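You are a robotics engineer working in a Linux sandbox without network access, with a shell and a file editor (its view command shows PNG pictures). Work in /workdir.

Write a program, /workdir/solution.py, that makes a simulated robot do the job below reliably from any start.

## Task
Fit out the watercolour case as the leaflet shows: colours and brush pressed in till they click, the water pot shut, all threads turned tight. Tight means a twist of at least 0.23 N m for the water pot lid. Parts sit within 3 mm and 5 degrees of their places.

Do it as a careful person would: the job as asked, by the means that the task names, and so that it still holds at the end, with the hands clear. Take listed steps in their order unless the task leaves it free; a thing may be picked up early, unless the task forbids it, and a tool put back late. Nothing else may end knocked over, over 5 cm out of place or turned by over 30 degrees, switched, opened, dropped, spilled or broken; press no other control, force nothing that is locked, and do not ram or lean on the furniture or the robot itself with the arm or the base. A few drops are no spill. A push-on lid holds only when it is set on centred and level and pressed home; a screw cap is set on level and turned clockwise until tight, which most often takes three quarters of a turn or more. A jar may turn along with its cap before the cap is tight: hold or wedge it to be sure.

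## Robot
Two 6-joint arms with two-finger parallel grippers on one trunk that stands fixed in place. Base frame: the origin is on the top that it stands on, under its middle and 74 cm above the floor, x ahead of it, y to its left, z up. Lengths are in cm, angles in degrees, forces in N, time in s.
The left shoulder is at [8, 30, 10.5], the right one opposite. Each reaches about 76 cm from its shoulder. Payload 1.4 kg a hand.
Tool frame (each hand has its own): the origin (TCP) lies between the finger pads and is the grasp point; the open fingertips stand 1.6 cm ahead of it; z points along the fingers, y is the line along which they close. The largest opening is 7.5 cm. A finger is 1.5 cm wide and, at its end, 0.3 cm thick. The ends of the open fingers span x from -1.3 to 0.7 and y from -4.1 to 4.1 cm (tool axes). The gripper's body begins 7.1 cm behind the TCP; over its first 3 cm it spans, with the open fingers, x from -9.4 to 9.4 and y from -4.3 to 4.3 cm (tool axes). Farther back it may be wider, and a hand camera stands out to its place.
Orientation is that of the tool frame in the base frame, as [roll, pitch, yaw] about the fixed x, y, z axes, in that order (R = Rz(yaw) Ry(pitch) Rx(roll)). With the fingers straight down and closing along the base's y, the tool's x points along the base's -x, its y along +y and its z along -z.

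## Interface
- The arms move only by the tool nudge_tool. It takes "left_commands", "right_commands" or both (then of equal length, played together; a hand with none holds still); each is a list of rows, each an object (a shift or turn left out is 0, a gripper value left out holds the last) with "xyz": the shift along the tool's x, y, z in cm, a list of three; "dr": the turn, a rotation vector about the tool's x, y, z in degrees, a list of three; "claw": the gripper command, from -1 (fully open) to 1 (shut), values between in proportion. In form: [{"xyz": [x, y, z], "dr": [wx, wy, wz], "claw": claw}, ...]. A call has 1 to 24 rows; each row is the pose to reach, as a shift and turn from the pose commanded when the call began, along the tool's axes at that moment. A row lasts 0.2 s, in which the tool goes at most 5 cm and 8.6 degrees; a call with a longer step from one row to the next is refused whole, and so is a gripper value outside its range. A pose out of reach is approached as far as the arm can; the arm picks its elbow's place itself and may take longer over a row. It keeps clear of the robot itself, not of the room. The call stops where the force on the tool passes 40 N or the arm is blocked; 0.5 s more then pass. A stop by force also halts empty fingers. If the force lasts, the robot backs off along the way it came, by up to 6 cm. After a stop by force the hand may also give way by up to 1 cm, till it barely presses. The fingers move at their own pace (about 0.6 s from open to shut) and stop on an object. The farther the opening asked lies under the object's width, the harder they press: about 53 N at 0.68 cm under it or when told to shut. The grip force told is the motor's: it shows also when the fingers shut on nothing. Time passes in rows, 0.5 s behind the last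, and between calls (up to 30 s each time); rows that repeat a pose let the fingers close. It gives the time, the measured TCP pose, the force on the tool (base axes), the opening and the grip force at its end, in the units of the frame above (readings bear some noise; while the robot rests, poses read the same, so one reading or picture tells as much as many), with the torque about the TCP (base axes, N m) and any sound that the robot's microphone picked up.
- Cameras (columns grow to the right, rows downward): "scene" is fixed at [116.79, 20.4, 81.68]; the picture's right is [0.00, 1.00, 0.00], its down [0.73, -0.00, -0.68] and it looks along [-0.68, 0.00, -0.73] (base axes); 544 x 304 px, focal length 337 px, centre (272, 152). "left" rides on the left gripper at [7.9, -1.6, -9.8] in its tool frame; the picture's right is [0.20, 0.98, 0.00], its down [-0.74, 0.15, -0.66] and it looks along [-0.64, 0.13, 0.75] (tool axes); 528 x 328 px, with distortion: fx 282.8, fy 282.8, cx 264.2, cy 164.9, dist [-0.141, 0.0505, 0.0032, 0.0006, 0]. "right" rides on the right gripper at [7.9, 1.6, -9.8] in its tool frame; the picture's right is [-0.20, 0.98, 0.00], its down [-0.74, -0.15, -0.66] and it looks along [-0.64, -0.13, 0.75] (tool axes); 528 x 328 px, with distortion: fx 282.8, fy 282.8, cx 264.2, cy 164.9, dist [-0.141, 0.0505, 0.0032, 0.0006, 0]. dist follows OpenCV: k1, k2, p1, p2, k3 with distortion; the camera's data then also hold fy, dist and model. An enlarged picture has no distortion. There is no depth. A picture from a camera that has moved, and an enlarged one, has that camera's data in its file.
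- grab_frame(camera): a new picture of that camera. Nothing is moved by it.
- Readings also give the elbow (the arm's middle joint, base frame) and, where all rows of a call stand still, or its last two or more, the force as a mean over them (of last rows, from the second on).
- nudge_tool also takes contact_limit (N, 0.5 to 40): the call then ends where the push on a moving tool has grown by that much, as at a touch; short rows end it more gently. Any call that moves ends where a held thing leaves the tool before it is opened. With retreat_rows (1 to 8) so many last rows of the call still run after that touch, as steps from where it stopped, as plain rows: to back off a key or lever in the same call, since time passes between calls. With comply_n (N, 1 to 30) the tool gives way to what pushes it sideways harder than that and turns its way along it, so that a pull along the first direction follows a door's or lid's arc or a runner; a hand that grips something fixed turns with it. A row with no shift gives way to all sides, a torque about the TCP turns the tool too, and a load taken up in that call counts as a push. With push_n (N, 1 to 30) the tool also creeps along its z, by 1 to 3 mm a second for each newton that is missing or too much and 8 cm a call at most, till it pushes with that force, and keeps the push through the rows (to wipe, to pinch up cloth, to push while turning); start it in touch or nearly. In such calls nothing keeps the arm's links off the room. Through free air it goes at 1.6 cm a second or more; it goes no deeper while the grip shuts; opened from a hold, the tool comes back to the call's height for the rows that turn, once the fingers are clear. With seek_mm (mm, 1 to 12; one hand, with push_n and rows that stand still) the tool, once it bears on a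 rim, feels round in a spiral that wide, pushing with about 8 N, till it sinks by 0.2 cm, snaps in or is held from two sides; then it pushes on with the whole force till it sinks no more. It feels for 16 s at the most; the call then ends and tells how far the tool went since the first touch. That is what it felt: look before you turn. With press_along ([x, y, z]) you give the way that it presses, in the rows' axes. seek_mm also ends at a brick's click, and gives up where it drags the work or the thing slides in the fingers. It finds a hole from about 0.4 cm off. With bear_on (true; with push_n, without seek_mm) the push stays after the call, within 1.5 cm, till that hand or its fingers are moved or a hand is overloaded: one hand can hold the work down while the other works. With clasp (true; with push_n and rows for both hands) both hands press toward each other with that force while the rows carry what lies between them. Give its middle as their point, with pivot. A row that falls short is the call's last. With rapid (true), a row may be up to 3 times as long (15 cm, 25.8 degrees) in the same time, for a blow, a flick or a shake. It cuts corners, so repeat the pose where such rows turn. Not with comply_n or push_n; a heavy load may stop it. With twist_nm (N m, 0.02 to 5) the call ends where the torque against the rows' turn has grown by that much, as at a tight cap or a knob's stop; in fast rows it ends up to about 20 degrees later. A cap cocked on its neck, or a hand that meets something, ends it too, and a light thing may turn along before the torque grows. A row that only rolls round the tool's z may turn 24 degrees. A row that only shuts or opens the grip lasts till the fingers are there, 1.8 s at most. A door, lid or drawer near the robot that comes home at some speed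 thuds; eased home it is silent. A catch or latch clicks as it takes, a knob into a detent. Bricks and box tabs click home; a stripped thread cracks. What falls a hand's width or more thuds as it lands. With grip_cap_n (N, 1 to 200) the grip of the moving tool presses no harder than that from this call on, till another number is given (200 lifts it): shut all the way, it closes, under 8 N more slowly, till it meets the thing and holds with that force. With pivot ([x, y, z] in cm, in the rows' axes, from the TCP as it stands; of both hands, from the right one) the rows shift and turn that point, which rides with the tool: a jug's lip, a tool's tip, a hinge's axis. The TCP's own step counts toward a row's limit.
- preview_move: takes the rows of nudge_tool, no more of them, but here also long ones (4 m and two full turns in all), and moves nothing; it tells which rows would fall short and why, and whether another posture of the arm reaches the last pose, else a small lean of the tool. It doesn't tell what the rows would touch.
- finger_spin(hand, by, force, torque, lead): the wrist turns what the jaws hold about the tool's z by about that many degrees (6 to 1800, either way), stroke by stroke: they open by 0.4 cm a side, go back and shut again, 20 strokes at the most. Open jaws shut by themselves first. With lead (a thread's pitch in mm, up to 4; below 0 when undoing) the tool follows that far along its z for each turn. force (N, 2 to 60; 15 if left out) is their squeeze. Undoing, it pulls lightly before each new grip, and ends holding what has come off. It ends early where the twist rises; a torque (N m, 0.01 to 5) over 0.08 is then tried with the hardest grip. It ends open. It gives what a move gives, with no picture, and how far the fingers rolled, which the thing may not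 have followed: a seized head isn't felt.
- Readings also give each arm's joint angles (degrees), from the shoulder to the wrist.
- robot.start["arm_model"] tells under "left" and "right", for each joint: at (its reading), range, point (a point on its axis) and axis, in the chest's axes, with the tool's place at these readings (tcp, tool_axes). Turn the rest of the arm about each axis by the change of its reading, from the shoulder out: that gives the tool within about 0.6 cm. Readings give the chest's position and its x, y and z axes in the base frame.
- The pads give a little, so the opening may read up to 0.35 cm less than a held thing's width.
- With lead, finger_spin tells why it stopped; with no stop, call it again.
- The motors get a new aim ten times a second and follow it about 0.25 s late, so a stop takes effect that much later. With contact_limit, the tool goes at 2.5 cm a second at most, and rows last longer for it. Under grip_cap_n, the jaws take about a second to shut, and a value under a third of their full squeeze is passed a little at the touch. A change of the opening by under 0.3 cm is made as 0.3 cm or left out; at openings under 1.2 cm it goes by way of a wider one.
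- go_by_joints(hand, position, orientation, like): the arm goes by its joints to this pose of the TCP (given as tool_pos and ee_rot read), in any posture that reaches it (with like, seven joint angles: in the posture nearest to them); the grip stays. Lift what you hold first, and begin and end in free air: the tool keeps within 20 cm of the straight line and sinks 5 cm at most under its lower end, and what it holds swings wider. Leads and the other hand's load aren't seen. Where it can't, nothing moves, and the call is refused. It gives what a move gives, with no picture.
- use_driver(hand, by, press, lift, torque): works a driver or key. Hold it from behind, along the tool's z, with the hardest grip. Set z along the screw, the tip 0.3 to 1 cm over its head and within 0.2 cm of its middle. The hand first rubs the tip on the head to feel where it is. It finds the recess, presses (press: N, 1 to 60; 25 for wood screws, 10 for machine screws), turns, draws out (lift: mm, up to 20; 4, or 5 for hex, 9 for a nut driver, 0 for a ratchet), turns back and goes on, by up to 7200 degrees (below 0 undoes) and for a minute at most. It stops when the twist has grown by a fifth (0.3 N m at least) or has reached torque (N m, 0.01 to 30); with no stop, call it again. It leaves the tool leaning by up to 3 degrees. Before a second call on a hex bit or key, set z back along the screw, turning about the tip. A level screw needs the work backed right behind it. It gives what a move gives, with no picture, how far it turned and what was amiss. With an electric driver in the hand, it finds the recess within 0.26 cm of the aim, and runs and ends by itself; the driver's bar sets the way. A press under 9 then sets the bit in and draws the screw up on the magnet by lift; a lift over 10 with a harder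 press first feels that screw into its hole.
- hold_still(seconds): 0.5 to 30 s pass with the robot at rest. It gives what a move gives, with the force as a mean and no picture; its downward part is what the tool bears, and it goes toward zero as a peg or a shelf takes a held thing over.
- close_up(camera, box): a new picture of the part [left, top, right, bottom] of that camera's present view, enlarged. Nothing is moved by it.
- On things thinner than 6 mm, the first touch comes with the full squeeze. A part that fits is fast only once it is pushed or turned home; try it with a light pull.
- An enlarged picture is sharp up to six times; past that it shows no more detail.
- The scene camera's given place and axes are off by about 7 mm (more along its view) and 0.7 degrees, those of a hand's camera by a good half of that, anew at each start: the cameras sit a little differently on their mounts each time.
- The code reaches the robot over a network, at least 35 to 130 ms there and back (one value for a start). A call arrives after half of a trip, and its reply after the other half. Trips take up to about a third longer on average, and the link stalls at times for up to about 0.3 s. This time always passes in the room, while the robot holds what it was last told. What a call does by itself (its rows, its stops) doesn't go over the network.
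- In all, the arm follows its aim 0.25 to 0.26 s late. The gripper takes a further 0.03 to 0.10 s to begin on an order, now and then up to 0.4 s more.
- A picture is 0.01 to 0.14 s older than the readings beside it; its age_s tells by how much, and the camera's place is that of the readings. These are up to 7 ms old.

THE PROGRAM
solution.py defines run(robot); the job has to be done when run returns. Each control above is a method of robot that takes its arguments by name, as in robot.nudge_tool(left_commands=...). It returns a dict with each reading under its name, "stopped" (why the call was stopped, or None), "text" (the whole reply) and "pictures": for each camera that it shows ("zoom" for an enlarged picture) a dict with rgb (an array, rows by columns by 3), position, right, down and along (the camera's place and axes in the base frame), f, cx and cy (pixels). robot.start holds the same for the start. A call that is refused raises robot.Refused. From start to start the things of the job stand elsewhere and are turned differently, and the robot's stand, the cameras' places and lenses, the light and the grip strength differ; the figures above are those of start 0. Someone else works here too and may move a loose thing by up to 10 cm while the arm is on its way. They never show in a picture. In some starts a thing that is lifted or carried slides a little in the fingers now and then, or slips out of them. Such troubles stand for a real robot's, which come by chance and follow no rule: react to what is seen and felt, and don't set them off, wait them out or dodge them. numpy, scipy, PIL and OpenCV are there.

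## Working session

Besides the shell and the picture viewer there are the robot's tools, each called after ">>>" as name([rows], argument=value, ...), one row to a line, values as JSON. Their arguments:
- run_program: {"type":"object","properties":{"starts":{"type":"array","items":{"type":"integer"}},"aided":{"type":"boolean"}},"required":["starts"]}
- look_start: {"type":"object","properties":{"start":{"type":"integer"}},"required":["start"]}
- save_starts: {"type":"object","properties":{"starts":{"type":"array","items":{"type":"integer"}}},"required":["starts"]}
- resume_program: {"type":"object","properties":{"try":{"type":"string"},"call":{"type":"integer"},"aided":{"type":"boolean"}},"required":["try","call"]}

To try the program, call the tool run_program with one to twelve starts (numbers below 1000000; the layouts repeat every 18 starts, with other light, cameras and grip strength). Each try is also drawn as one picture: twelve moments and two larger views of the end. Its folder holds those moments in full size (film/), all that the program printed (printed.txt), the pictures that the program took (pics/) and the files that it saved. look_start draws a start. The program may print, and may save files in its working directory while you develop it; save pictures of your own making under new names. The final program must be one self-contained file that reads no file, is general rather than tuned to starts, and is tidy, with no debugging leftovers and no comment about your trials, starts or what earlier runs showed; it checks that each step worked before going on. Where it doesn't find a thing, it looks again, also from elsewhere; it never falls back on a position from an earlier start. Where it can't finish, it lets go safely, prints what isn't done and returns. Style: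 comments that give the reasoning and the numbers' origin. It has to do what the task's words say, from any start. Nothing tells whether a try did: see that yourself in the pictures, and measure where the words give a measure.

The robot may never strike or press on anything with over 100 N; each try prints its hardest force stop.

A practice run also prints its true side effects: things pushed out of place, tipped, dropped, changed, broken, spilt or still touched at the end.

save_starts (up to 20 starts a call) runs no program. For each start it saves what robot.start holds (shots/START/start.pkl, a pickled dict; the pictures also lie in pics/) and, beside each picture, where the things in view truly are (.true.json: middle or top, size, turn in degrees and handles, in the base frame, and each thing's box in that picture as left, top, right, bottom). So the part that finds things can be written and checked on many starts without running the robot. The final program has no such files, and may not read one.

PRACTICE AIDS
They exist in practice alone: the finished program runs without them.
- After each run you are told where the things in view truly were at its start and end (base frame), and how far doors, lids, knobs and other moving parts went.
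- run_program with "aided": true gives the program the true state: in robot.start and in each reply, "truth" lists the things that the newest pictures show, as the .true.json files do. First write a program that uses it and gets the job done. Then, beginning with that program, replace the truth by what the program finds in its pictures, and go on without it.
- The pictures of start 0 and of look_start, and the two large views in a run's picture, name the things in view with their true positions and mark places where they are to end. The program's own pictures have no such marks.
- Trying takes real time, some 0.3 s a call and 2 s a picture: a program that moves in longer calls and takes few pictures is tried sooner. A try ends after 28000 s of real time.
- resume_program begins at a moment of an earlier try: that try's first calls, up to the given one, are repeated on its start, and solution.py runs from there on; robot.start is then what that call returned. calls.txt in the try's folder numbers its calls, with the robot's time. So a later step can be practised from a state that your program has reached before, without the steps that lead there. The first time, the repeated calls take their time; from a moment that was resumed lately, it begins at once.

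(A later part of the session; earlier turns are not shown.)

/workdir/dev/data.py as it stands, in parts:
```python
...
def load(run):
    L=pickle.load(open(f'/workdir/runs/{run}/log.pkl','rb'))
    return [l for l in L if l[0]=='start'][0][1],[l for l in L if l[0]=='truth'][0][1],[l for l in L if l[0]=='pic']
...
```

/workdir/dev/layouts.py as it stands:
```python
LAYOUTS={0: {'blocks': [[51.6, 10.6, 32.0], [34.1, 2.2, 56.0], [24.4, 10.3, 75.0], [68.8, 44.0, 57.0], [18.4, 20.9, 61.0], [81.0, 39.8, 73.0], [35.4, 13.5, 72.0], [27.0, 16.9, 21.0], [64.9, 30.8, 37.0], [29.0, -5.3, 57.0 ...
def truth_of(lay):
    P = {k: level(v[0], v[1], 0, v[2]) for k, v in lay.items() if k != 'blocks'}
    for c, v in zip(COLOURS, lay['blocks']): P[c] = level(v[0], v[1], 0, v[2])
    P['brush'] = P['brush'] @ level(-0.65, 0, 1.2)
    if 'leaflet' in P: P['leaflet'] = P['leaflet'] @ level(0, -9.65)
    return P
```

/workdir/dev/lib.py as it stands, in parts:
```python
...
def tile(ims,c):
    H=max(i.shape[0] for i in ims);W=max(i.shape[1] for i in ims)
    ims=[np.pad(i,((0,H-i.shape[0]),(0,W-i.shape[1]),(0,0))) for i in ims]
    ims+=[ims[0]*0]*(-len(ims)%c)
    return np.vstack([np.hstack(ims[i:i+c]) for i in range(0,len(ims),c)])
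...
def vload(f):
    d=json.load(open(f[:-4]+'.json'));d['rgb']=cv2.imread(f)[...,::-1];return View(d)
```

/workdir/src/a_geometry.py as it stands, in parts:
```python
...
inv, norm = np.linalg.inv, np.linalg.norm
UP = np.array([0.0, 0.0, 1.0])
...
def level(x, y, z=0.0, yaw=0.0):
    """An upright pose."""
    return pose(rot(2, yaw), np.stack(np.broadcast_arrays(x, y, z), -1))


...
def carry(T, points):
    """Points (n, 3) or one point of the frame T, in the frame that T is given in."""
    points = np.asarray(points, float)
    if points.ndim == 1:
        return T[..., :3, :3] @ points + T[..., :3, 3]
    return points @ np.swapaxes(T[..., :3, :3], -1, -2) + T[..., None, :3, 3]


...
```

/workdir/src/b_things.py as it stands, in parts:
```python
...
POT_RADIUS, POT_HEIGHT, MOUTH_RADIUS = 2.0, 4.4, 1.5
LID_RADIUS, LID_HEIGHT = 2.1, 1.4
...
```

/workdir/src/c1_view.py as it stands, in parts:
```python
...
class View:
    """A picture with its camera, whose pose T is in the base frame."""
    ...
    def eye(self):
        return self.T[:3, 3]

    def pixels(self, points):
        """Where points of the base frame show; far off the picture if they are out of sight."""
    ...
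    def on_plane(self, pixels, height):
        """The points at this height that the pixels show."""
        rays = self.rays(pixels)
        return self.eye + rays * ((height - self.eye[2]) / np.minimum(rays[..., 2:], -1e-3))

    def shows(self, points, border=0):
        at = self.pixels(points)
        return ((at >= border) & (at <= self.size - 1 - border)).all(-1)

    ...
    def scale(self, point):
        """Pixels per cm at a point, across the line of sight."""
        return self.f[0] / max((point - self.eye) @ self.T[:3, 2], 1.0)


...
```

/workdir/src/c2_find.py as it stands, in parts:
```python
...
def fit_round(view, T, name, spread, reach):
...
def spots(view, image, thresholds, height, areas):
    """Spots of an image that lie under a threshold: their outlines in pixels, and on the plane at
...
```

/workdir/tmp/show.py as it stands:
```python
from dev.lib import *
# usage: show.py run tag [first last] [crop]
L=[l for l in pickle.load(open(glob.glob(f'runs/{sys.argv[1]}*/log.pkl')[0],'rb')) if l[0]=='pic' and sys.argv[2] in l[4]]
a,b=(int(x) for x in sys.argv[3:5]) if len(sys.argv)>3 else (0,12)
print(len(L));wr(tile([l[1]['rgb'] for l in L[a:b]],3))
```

>>> run_program(starts=[10], aided=true)

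```text
start 10: the program ran to its end; ended at 79 s after 80 calls; force stops 0; side effects: none; picture: runs/021_start10/film.png
truly, at the start (base frame, cm): watercolour case middle [21.6, -17.0, 1.5], turned -98.0 degrees; water pot middle [29.6, -38.1, 2.2], turned -82.0 degrees; watercolour block middle [13.3, 1.9, 0.8], turned -84.0 degrees; watercolour block middle [37.1, -4.1, 0.8], turned -85.0 degrees; watercolour block middle [34.5, 8.0, 0.8], turned -118.0 degrees; watercolour block middle [9.0, 6.6, 0.8], turned -57.0 degrees; watercolour block middle [19.8, 5.8, 0.8], turned -61.0 degrees; watercolour block middle [22.7, -41.1, 0.8], turned -115.0 degrees; watercolour block middle [17.5, 11.5, 0.8], turned -127.0 degrees; water pot lid middle [32.4, -49.4, 0.7], turned 117.0 degrees; travel brush middle [35.2, -18.2, 1.8], turned -95.0 degrees; brush rest middle [35.2, -17.6, 0.9], turned -95.0 degrees; watercolour leaflet middle [54.0, -12.3, 13.3], turned -95.0 degrees; etching press drive gear middle [72.2, 30.0, 7.0], turned to 0.0 degrees (shut 0.0, open 360.0)
truly, at the end (base frame, cm): watercolour case middle [21.6, -17.0, 1.5], turned -98.0 degrees; water pot middle [29.6, -38.1, 2.2], turned -82.0 degrees; watercolour block middle [13.3, 1.9, 0.8], turned -84.0 degrees; watercolour block middle [37.1, -4.1, 0.8], turned -85.0 degrees; watercolour block middle [34.5, 8.0, 0.8], turned -118.0 degrees; watercolour block middle [19.6, -56.1, 0.8], turned -66.0 degrees; watercolour block middle [9.0, 6.6, 0.8], turned -57.0 degrees; watercolour block middle [19.8, 5.8, 0.8], turned -61.0 degrees; watercolour block middle [22.7, -41.1, 0.8], turned -115.0 degrees; watercolour block middle [17.5, 11.5, 0.8], turned -127.0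 degrees; water pot lid middle [32.4, -49.4, 0.7], turned 117.0 degrees; travel brush middle [16.1, -16.1, 2.7], turned -97.0 degrees; brush rest middle [35.2, -17.6, 0.9], turned -95.0 degrees; etching press drive gear middle [72.2, 30.0, 7.0], turned to 0.0 degrees (shut 0.0, open 360.0); watercolour leaflet middle [54.0, -12.3, 13.3], turned -95.0 degrees
truly, parts that move: etching press drive gear turns from 0 (shut) to 360 (open) degrees: 0 at the start, 0 to 0 on the way, 0 at the end
33.49, -48.9 ,   0.  ,   2.08]), 'black': array([16.94, 12.12,  0.  , 54.57]), 'rest': array([ 35.88, -13.44,   0.  ,  85.82]), 'brush': array([ 35.88, -13.44,   1.24,  85.82]), 'green': array([ 19.77,   6.21,   0.  , 120.41]), 'teal': array([  8.88,   7.1 ,   0.  , 123.84]), 'orange': array([ 32.88,  17.43,   0.  , 133.65]), 'red': array([37.29, -3.23,  0.  , 96.53]), 'purple': array([34.44,  8.89,  0.  , 62.88])}
grip 1.06 [ -0.01  -0.     1.3  179.83  -0.    -7.77] [{'name': 'travel brush', 'centre': [35.1, -18.2, 5.6], 'yaw': -95.0, 'tilt': 1, 'foot_top_z': [5.0, 6.3]}, {'name': 'brush rest', 'centre': [35.2, -17.6, 0.9], 'yaw': -95.0, 'tilt': 0, 'foot_top_z': [0.0, 1.7]}]
True
True
True
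 | over [-0.01 -0.06  1.44  0.06  0.09  0.18] 0   [-0.11 -5.67  3.9 ] 1.0 0
 | down [ 0.08 -0.09  0.24 -0.17 -0.53  0.2 ] 11  ['heard: snap'] [-0.01 -5.66  2.6 ] 1.0 0
 | dither [ 0.1  -0.07  0.22 -0.14 -0.52  0.17] 12  ['heard: snap'] [-0.01 -5.66  2.6 ] 1.0 0
 | 8 [ 0.08 -0.04  0.21 -0.16 -0.58  0.2 ] 14  ['heard: snap'] [-0.01 -5.66  2.6 ] 1.0 0
 | 12 [ 0.11 -0.05  0.18 -0.21 -0.68  0.13] 19  ['heard: snap'] [-0.01 -5.66  2.6 ] 1.0 0
 | 16 [ 0.14 -0.1   0.09 -0.32 -0.94  0.35] 23  ['heard: snap'] [-0.01 -5.66  2.6 ] 1.0 0
 | 20 [ 0.29 -0.15 -0.05 -0.52 -1.37  0.24] 26  ['heard: snap'] [-0.01 -5.66  2.6 ] 1.0 0
 | 25 [ 0.4  -0.19 -0.13 -0.6  -1.52  0.21] 31  ['heard: snap'] [-0.01 -5.66  2.6 ] 1.0 0
 | 30 [ 0.39 -0.18 -0.24 -0.65 -1.63  0.21] 36  ['heard: snap'] [-0.01 -5.66  2.6 ] 1.0 0
 | relax [ 0.1  -0.08  0.09 -0.2  -0.65  0.32] 5  ['heard: snap'] [-0.01 -5.66  2.6 ] 1.0 0
 | left [ 0.15 -0.06  4.11 -0.29 -0.7   0.45] -4  ['heard: snap'] [-0.13 -5.57  2.7 ] 1.0 0
[{'name': 'watercolour case', 'centre': [21.6, -17.0, 1.5], 'yaw': -98.0, 'tilt': 0, 'foot_top_z': [0.0, 3.0]}, {'name': 'water pot', 'centre': [29.6, -38.1, 2.2], 'yaw': -82.0, 'tilt': 0, 'foot_top_z': [0.0, 4.4]}, {'name': 'water pot lid', 'centre': [32.4, -49.4, 0.7], 'yaw': 117.0, 'tilt': 0, 'foot_top_z': [0.0, 1.4]}, {'name': 'travel brush', 'centre': [16.1, -16.1, 2.7], 'yaw': -97.0, 'tilt': 0, 'foot_top_z': [2.1, 3.2]}, {'name': 'brush rest', 'centre': [35.2, -17.6, 0.9], 'yaw': -95.0, 'tilt': 0, 'foot_top_z': [0.0, 1.7]}]
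16 {'red': array([37.61, -2.81,  0.  ]), 'teal': array([8.87, 7.32, 0.  ])}
22 {'red': array([37.24, -3.11,  0.  ]), 'pot': array([ 30.34, -37.45,   0.  ]), 'lid': array([ 33.33, -48.71,   0.  ])}
30 {'red': array([37.39, -3.08,  0.  ]), 'lid': array([ 33.69, -48.75,   0.  ])}
```

```bash
cd /workdir; head -c 1500 runs/021*/printed.txt; ./py tmp/show.py 021 brush 0 9; cp tmp/a.png tmp/b.png;  ./py tmp/show.py 021 pot 0 9
```

```text
calibrated 26.4 {'case': array([ 21.99, -16.49,   0.  , -96.61]), 'leaflet': array([ 45.25, -11.1 ,   0.  , -91.42]), 'pot': array([ 30.38, -37.72,   0.  ,   2.08]), 'yellow': array([12.9 ,  2.27,  0.  , 97.36]), 'brown': array([ 23.54, -40.83,   0.  ,  66.71]), 'lid': array([ 33.49, -48.9 ,   0.  ,   2.08]), 'black': array([16.94, 12.12,  0.  , 54.57]), 'rest': array([ 35.88, -13.44,   0.  ,  85.82]), 'brush': array([ 35.88, -13.44,   1.24,  85.82]), 'green': array([ 19.77,   6.21,   0.  , 120.41]), 'teal': array([  8.88,   7.1 ,   0.  , 123.84]), 'orange': array([ 32.88,  17.43,   0.  , 133.65]), 'red': array([37.29, -3.23,  0.  , 96.53]), 'purple': array([34.44,  8.89,  0.  , 62.88])}
grip 1.06 [ -0.01  -0.     1.3  179.83  -0.    -7.77] [{'name': 'travel brush', 'centre': [35.1, -18.2, 5.6], 'yaw': -95.0, 'tilt': 1, 'foot_top_z': [5.0, 6.3]}, {'name': 'brush rest', 'centre': [35.2, -17.6, 0.9], 'yaw': -95.0, 'tilt': 0, 'foot_top_z': [0.0, 1.7]}]
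True
True
True
 | over [-0.01 -0.06  1.44  0.06  0.09  0.18] 0   [-0.11 -5.67  3.9 ] 1.0 0
 | down [ 0.08 -0.09  0.24 -0.17 -0.53  0.2 ] 11  ['heard: snap'] [-0.01 -5.66  2.6 ] 1.0 0
 | dither [ 0.1  -0.07  0.22 -0.14 -0.52  0.17] 12  ['heard: snap'] [-0.01 -5.66  2.6 ] 1.0 0
 | 8 [ 0.08 -0.04  0.21 -0.16 -0.58  0.2 ] 14  ['heard: snap'] [-0.01 -5.66  2.6 ] 1.0 0
 | 12 [ 0.11 -0.05  0.18 -0.21 -0.68  0.13] 19  ['heard: snap'] [-0.01 -5.66  2.6 ] 1.0 0
 | 16 [ 0.14 -0.1   0.09 -0.32 -0.94  0.35] 23  ['heard: snap'] [-0.01 -5.66  2.7
2
```

View /workdir/tmp/b.png

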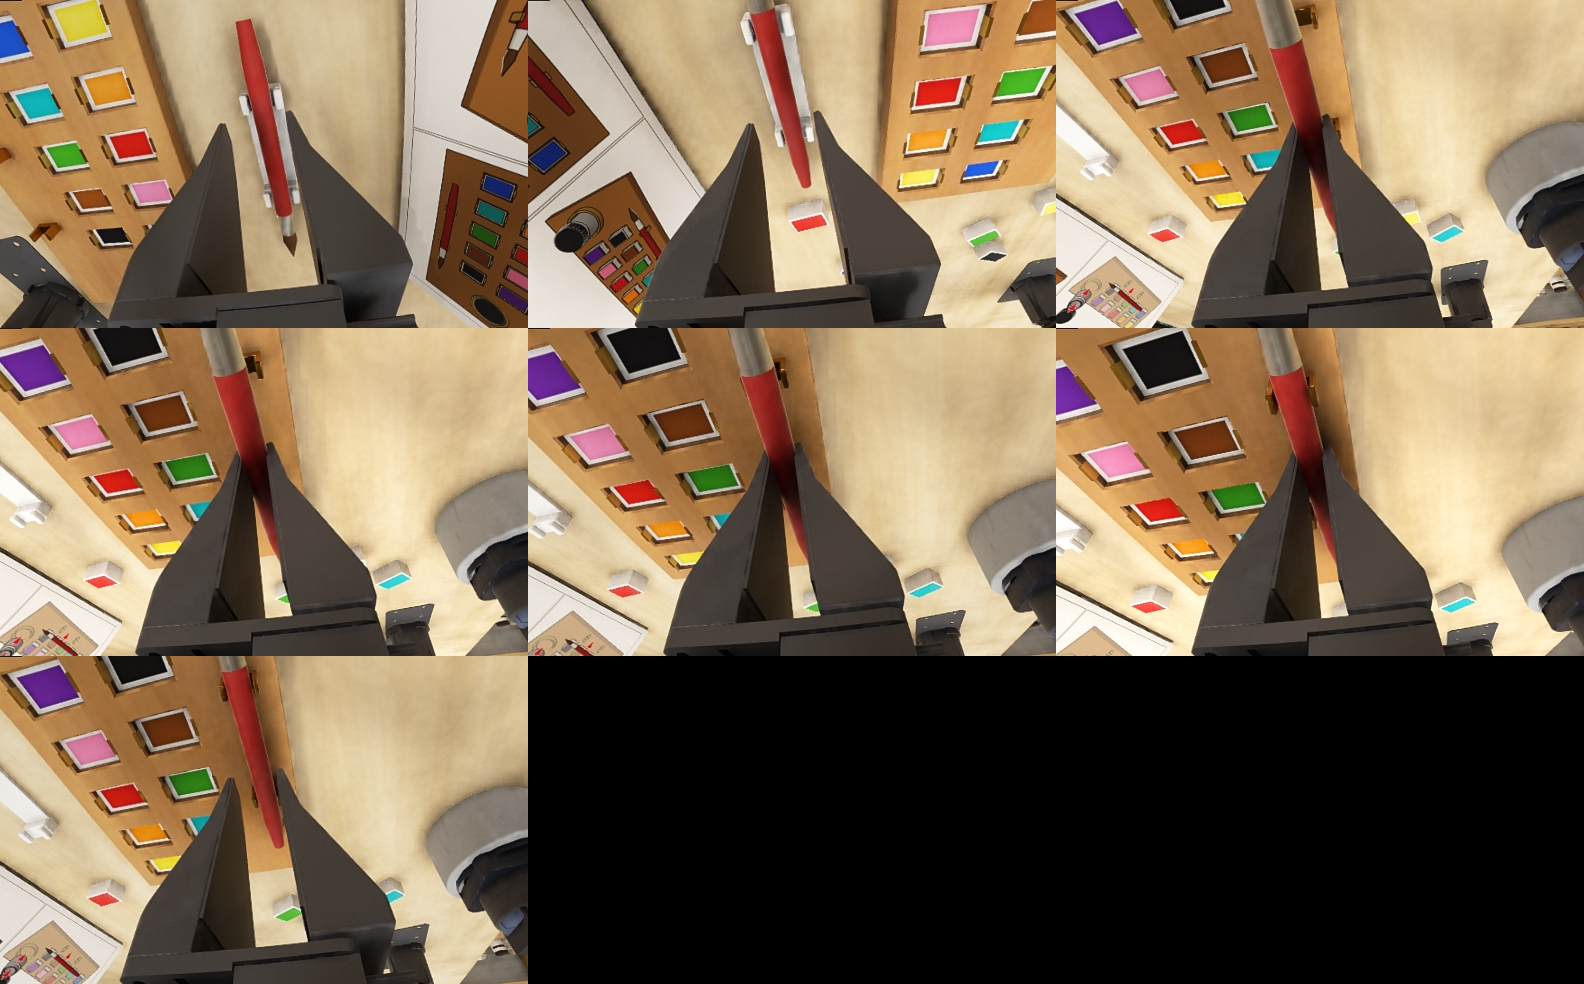

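View /workdir/tmp/a.png

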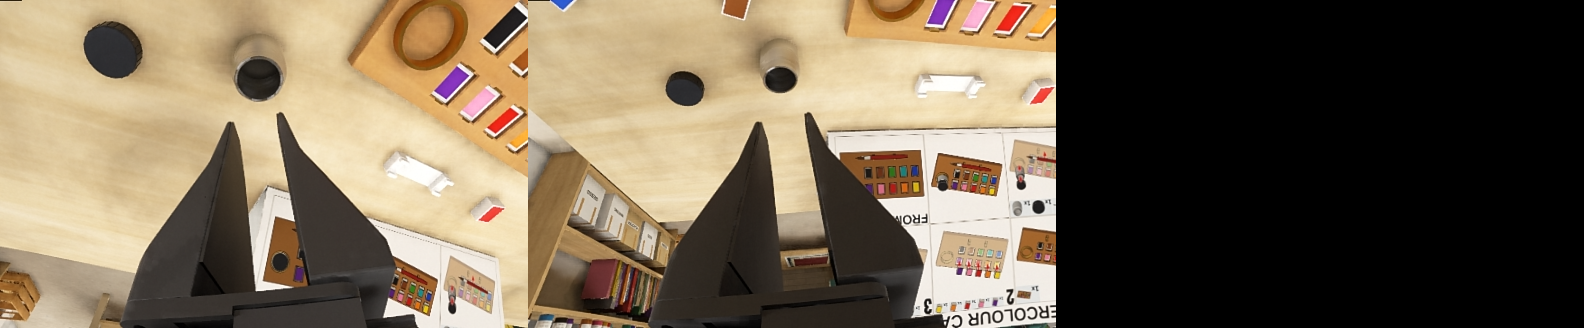

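```bash
cd /workdir && cat > tmp/t26.py <<'E'
from dev.lib import *
ims=[]
for run in ('021','020'):
  L=[l for l in pickle.load(open(glob.glob(f'runs/{run}*/log.pkl')[0],'rb')) if l[0]=='pic']
  last=[l for l in L if l[5] and 'pot' in l[5]][-1][5]
  for l in L:
    v=View(l[1]);T=last['pot']
    if v.shows(carry(T,UP*3),20) and len(ims)<(12 if run=='021' else 18):
        c=v.pixels(carry(T,UP*3)).astype(int);r=int(v.scale(T[:3,3])*4.2)
        im=np.pad(l[1]['rgb'],((100,100),(100,100),(0,0)))[c[1]+100-r:c[1]+100+r,c[0]+100-r:c[0]+100+r]
        ims.append(cv2.resize(im,(300,300),interpolation=cv2.INTER_CUBIC))
wr(tile(ims,6))
E
./py tmp/t26.py
```

```text
(no output)
```

View /workdir/tmp/a.png

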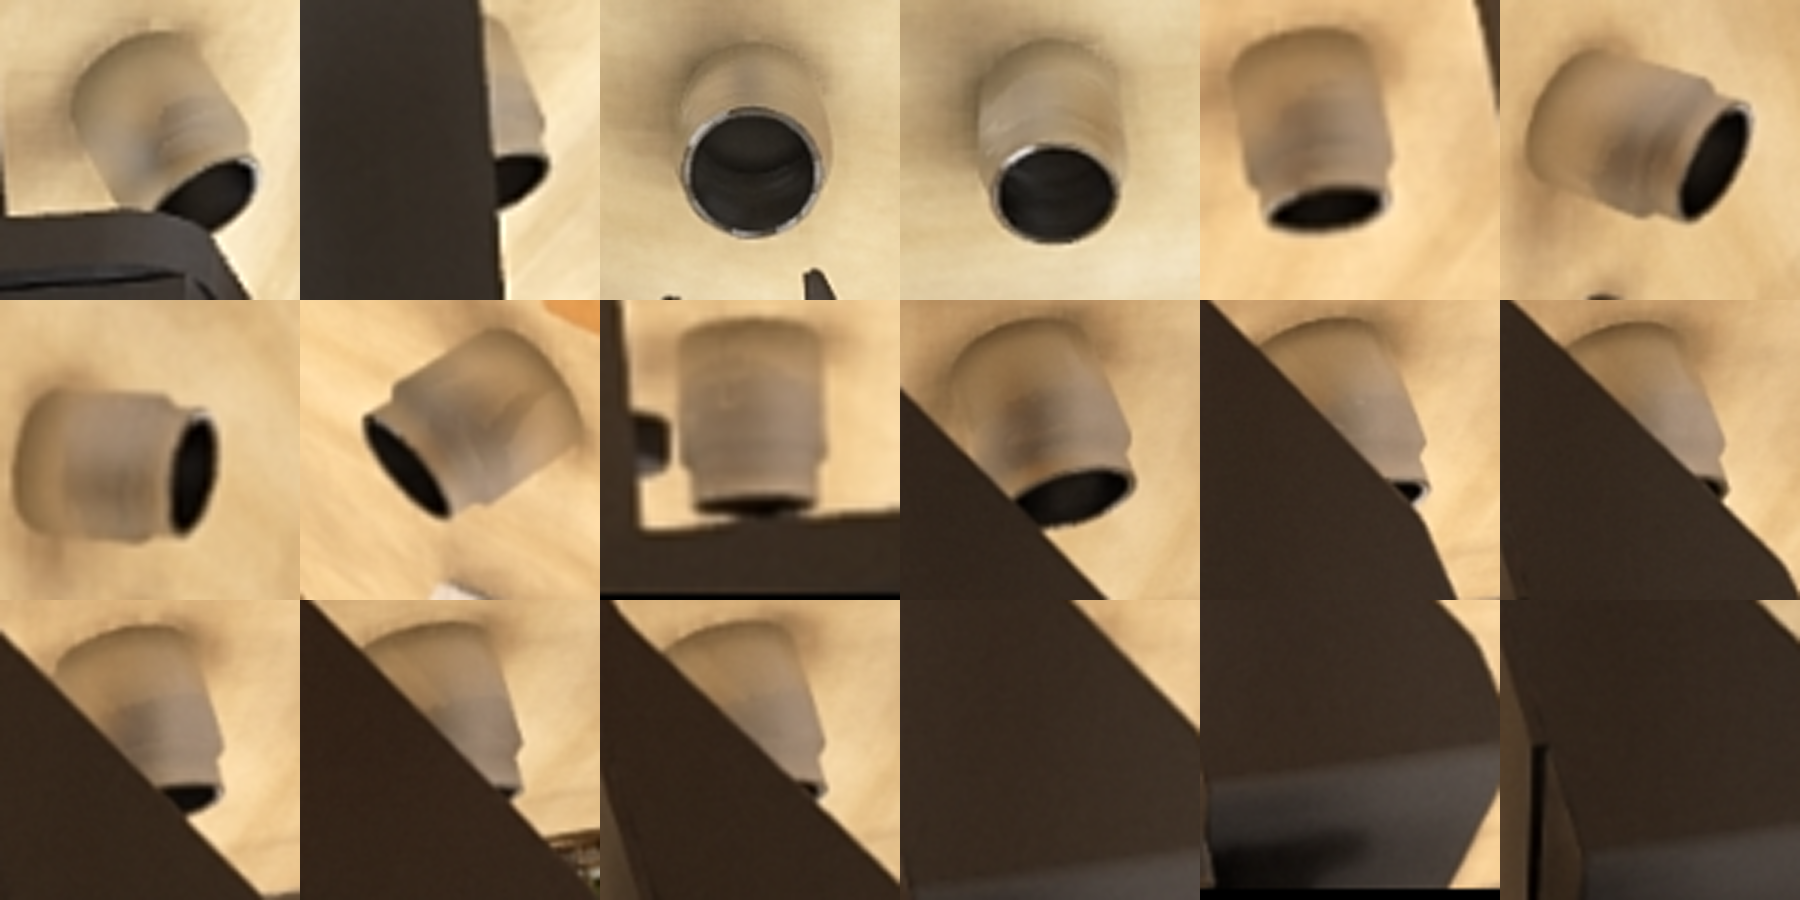

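```bash
cd /workdir && cat > dev/pics.py <<'E'
from dev.lib import *
import re,os
def run_views(pattern='runs/0*', hand=True, scene=True):
    """(tag, view, things) for logged hand pictures and scene zooms"""
    for d in sorted(glob.glob(pattern)):
        s=int(d.split('start')[1])
        if scene:
            for f in sorted(glob.glob(d+'/pics/*_zoom.png')):
                yield f, vload(f), truth_of(LAYOUTS[s%18]), 3.5
        if hand and os.path.exists(d+'/log.pkl'):
            try: L=[l for l in pickle.load(open(d+'/log.pkl','rb')) if isinstance(l,tuple) and l[0]=='pic' and len(l)>5]
            except Exception as e: continue
            for i,l in enumerate(L):
                if l[5] and i>7: yield f'{d}:{i}', View(l[1]), l[5], 2.0
def shot_views():
    for d in sorted(glob.glob('shots/*')):
        s=int(d.split('/')[1])
        for c in ('scene','left','right'):
            yield d+c, vload(f'{d}/pics/000_{c}.png'), truth_of(LAYOUTS[s%18]), 4.0
E
cat > tmp/t27.py <<'E'
from dev.pics import *
import itertools
rows=[]
for tag,view,P,tol in itertools.chain(run_views('runs/0[12]*'),shot_views()):
    done=set()
    for contour, flat in spots(view, view.rgb.max(2), (65, 90, 45, 115), 1.0, (5, 45)):
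        area = cv2.contourArea(contour)
        if area < 0.9 * cv2.contourArea(cv2.convexHull(contour)): continue
        c=np.array(cv2.minAreaRect(contour)[0])
        for true,h in (('lid',.7),('pot',4.4)):
            if true in P and true not in done and norm(view.on_plane(c,h)[:2]-P[true][:2,3])<tol:
                done.add(true);o=[]
                for name, height in (("lid", LID_HEIGHT / 2), ("pot", POT_HEIGHT)):
                    top = view.on_plane(c, height);T = level(top[0], top[1])
                    fit = fit_round(view, T, name, (3, 3, 0.2 * view.eye[2], 0, 0, 0), 3)
                    sc=view.scale(T[:3,3])
                    o+=[(view.eye[2]-height)/(view.eye[2]-height-fit.T[2,3]),fit.share,getattr(fit,'error',9)]
                rows.append((true,sc,np.degrees(np.arctan2(norm((view.eye-top)[:2]),view.eye[2]-4)),*o,tag))
for t in ('lid','pot'):
    R=sorted([r for r in rows if r[0]==t],key=lambda r:r[1])
    print(t,len(R))
    for r in R[::max(1,len(R)//28)]: print('  sc %.1f slant %2.0f  lid: %.2f %.2f %.2f  pot: %.2f %.2f %.2f %s'%r[1:])
E
./py tmp/t27.py
```

```text
Traceback (most recent call last):
  File "/workdir/tmp/t27.py", line 4, in <module>
    for tag,view,P,tol in itertools.chain(run_views('runs/0[12]*'),shot_views()):
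                          ~~~~~~~~~~~~~~~^^^^^^^^^^^^^^^^^^^^^^^^^^^^^^^^^^^^^^^
  File "/workdir/dev/pics.py", line 14, in run_views
    if l[5] and i>7: yield f'{d}:{i}', View(l[1]), l[5], 2.0
       ~^^^
ValueError: The truth value of an array with more than one element is ambiguous. Use a.any() or a.all()
```

```bash
cd /workdir && sed -i 's/if l\[5\] and i>7/if isinstance(l[5],dict) and i>7/' dev/pics.py && ./py tmp/t27.py
```

```text
lid 101
  sc 2.3 slant 52  lid: 0.99 1.00 0.06  pot: 1.01 0.00 1.74 shots/9scene
  sc 2.6 slant 45  lid: 1.00 1.00 0.05  pot: 1.00 0.00 2.13 shots/133scene
  sc 2.9 slant 25  lid: 1.00 1.00 0.06  pot: 1.02 0.00 1.96 shots/154scene
  sc 3.1 slant 26  lid: 1.00 1.00 0.06  pot: 1.02 0.00 1.77 shots/17scene
  sc 3.1 slant 56  lid: 1.02 1.00 0.09  pot: 1.00 0.00 2.06 shots/120scene
  sc 3.2 slant 54  lid: 1.00 1.00 0.08  pot: 1.01 0.17 1.60 shots/134scene
  sc 3.3 slant 25  lid: 0.98 1.00 0.07  pot: 1.03 0.19 1.53 shots/7scene
  sc 3.3 slant 42  lid: 1.02 1.00 0.07  pot: 1.02 0.11 1.67 shots/104scene
  sc 3.3 slant 47  lid: 0.99 1.00 0.07  pot: 1.02 0.22 1.40 shots/100scene
  sc 3.4 slant 32  lid: 0.99 1.00 0.05  pot: 1.03 0.39 0.82 shots/13scene
  sc 3.4 slant 59  lid: 0.99 1.00 0.10  pot: 1.01 0.14 1.79 shots/107scene
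  sc 3.4 slant 49  lid: 0.99 1.00 0.12  pot: 1.02 0.17 1.06 shots/118scene
  sc 3.5 slant 21  lid: 1.01 1.00 0.09  pot: 1.07 0.39 0.90 shots/131scene
  sc 3.5 slant 27  lid: 1.01 1.00 0.10  pot: 1.05 0.36 0.71 shots/102scene
  sc 3.7 slant 29  lid: 0.99 1.00 0.07  pot: 1.05 0.39 0.65 shots/4scene
  sc 3.9 slant 32  lid: 1.00 1.00 0.08  pot: 1.03 0.08 1.45 shots/106scene
  sc 4.0 slant 52  lid: 1.00 1.00 0.06  pot: 1.00 0.44 0.23 shots/18scene
  sc 4.2 slant 29  lid: 1.02 1.00 0.10  pot: 1.02 0.39 0.37 shots/1scene
  sc 4.4 slant 46  lid: 0.99 1.00 0.08  pot: 1.04 0.44 0.30 shots/14scene
  sc 6.3 slant 70  lid: 1.05 1.00 0.11  pot: 1.16 0.53 0.12 shots/3right
  sc 6.4 slant 69  lid: 1.01 1.00 0.11  pot: 1.08 0.53 0.08 shots/111right
  sc 6.6 slant 68  lid: 1.02 0.97 0.33  pot: 1.00 0.00 9.00 shots/104right
  sc 6.7 slant 67  lid: 1.03 1.00 0.31  pot: 1.04 0.50 0.19 shots/122right
  sc 6.8 slant 56  lid: 0.99 1.00 0.09  pot: 1.00 0.00 9.00 runs/021_start10/pics/006_zoom.png
  sc 7.1 slant 47  lid: 0.99 1.00 0.10  pot: 1.00 0.00 9.00 runs/011_start45/pics/008_zoom.png
  sc 7.1 slant 47  lid: 0.99 1.00 0.11  pot: 1.00 0.00 9.00 runs/011_start45/pics/004_zoom.png
  sc 8.4 slant 63  lid: 0.99 1.00 0.10  pot: 0.99 0.14 0.54 shots/0left
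  sc 8.8 slant 42  lid: 1.00 1.00 0.08  pot: 1.00 0.00 9.00 runs/011_start36/pics/004_zoom.png
  sc 9.4 slant 29  lid: 1.00 1.00 0.11  pot: 1.00 0.00 9.00 runs/020_start4/pics/006_zoom.png
  sc 9.5 slant 46  lid: 1.01 1.00 0.11  pot: 1.00 0.00 9.00 runs/012_start2/pics/010_zoom.png
  sc 10.0 slant 29  lid: 1.01 1.00 0.14  pot: 1.00 0.00 9.00 runs/012_start1/pics/006_zoom.png
  sc 10.1 slant 29  lid: 1.01 0.89 0.12  pot: 1.00 0.00 9.00 runs/015_start1/pics/009_zoom.png
  sc 11.0 slant 68  lid: 1.00 0.00 9.00  pot: 1.00 0.00 9.00 runs/020_start4:11
  sc 13.7 slant 65  lid: 0.98 1.00 0.10  pot: 0.99 0.56 0.13 runs/020_start4:36
pot 105
  sc 2.3 slant 51  lid: 1.00 0.00 9.00  pot: 1.00 0.00 9.00 shots/9scene
  sc 2.6 slant 57  lid: 1.01 0.76 0.09  pot: 1.00 1.00 0.25 shots/24scene
  sc 3.0 slant 48  lid: 1.00 0.11 1.15  pot: 1.04 1.00 0.18 shots/12scene
  sc 3.1 slant 42  lid: 0.98 0.37 0.49  pot: 1.04 1.00 0.15 shots/109scene
  sc 3.1 slant 32  lid: 0.97 0.50 0.34  pot: 1.07 0.94 0.16 shots/5scene
  sc 3.1 slant 42  lid: 0.97 0.11 0.70  pot: 1.03 1.00 0.08 shots/125scene
  sc 3.1 slant 44  lid: 1.00 0.00 9.00  pot: 1.03 1.00 0.12 shots/136scene
  sc 3.2 slant 39  lid: 0.99 0.29 0.24  pot: 1.05 1.00 0.14 shots/27scene
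  sc 3.3 slant 45  lid: 0.98 0.16 0.79  pot: 1.05 1.00 0.15 shots/127scene
  sc 3.3 slant 44  lid: 0.97 0.11 0.76  pot: 1.05 1.00 0.15 shots/19scene
  sc 3.3 slant 59  lid: 0.98 0.39 0.33  pot: 1.03 1.00 0.12 shots/107scene
  sc 3.4 slant 27  lid: 0.94 0.50 0.35  pot: 1.08 1.00 0.10 shots/131scene
  sc 3.4 slant 47  lid: 0.99 0.16 0.07  pot: 1.02 1.00 0.11 shots/151scene
  sc 3.4 slant 26  lid: 0.95 0.42 0.51  pot: 1.03 1.00 0.08 shots/124scene
  sc 3.7 slant 45  lid: 0.97 0.00 9.00  pot: 1.04 1.00 0.11 shots/111scene
  sc 3.7 slant 43  lid: 0.96 0.39 0.19  pot: 1.08 1.00 0.10 shots/130scene
  sc 3.8 slant 53  lid: 1.01 0.00 9.00  pot: 1.05 1.00 0.09 shots/18scene
  sc 3.9 slant 25  lid: 0.93 0.53 0.38  pot: 1.10 1.00 0.12 shots/128scene
  sc 6.2 slant 72  lid: 1.00 0.00 9.00  pot: 1.03 0.94 0.23 shots/103right
  sc 7.0 slant 54  lid: 1.00 0.00 9.00  pot: 1.03 0.97 0.45 runs/021_start10/pics/008_zoom.png
  sc 7.1 slant 46  lid: 1.00 0.00 9.00  pot: 1.04 0.97 0.25 runs/011_start45/pics/005_zoom.png
  sc 8.1 slant 66  lid: 1.00 0.00 9.00  pot: 1.08 1.00 0.15 shots/12left
  sc 8.3 slant 63  lid: 1.00 0.00 9.00  pot: 0.96 0.78 0.16 shots/134left
  sc 8.5 slant 43  lid: 1.00 0.00 9.00  pot: 1.07 1.00 0.27 runs/011_start36/pics/003_zoom.png
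  sc 8.6 slant 35  lid: 1.00 0.00 9.00  pot: 1.06 0.92 0.22 runs/019_start4/pics/006_zoom.png
  sc 8.6 slant 35  lid: 1.00 0.00 9.00  pot: 1.08 1.00 0.15 runs/020_start4/pics/005_zoom.png
  sc 8.8 slant 39  lid: 1.00 0.00 9.00  pot: 1.08 1.00 0.35 runs/012_start1/pics/009_zoom.png
  sc 8.8 slant 39  lid: 1.00 0.00 9.00  pot: 1.06 0.89 0.44 runs/015_start1/pics/008_zoom.png
  sc 9.1 slant 48  lid: 1.00 0.00 9.00  pot: 1.06 0.89 0.40 runs/012_start2/pics/007_zoom.png
  sc 9.2 slant 48  lid: 1.00 0.00 9.00  pot: 1.07 0.89 0.38 runs/012_start2/pics/009_zoom.png
  sc 9.8 slant 67  lid: 1.00 0.00 9.00  pot: 1.05 0.50 0.13 runs/020_start4:34
  sc 10.1 slant 70  lid: 1.00 0.00 9.00  pot: 1.01 0.00 9.00 runs/020_start4:46
  sc 10.8 slant 75  lid: 1.00 0.00 9.00  pot: 1.07 0.89 0.12 runs/020_start4:40
  sc 12.6 slant 23  lid: 0.85 0.58 0.46  pot: 1.02 0.81 0.14 runs/021_start10:14
  sc 14.4 slant 33  lid: 1.00 0.00 9.00  pot: 1.07 0.72 0.69 shots/7right
```

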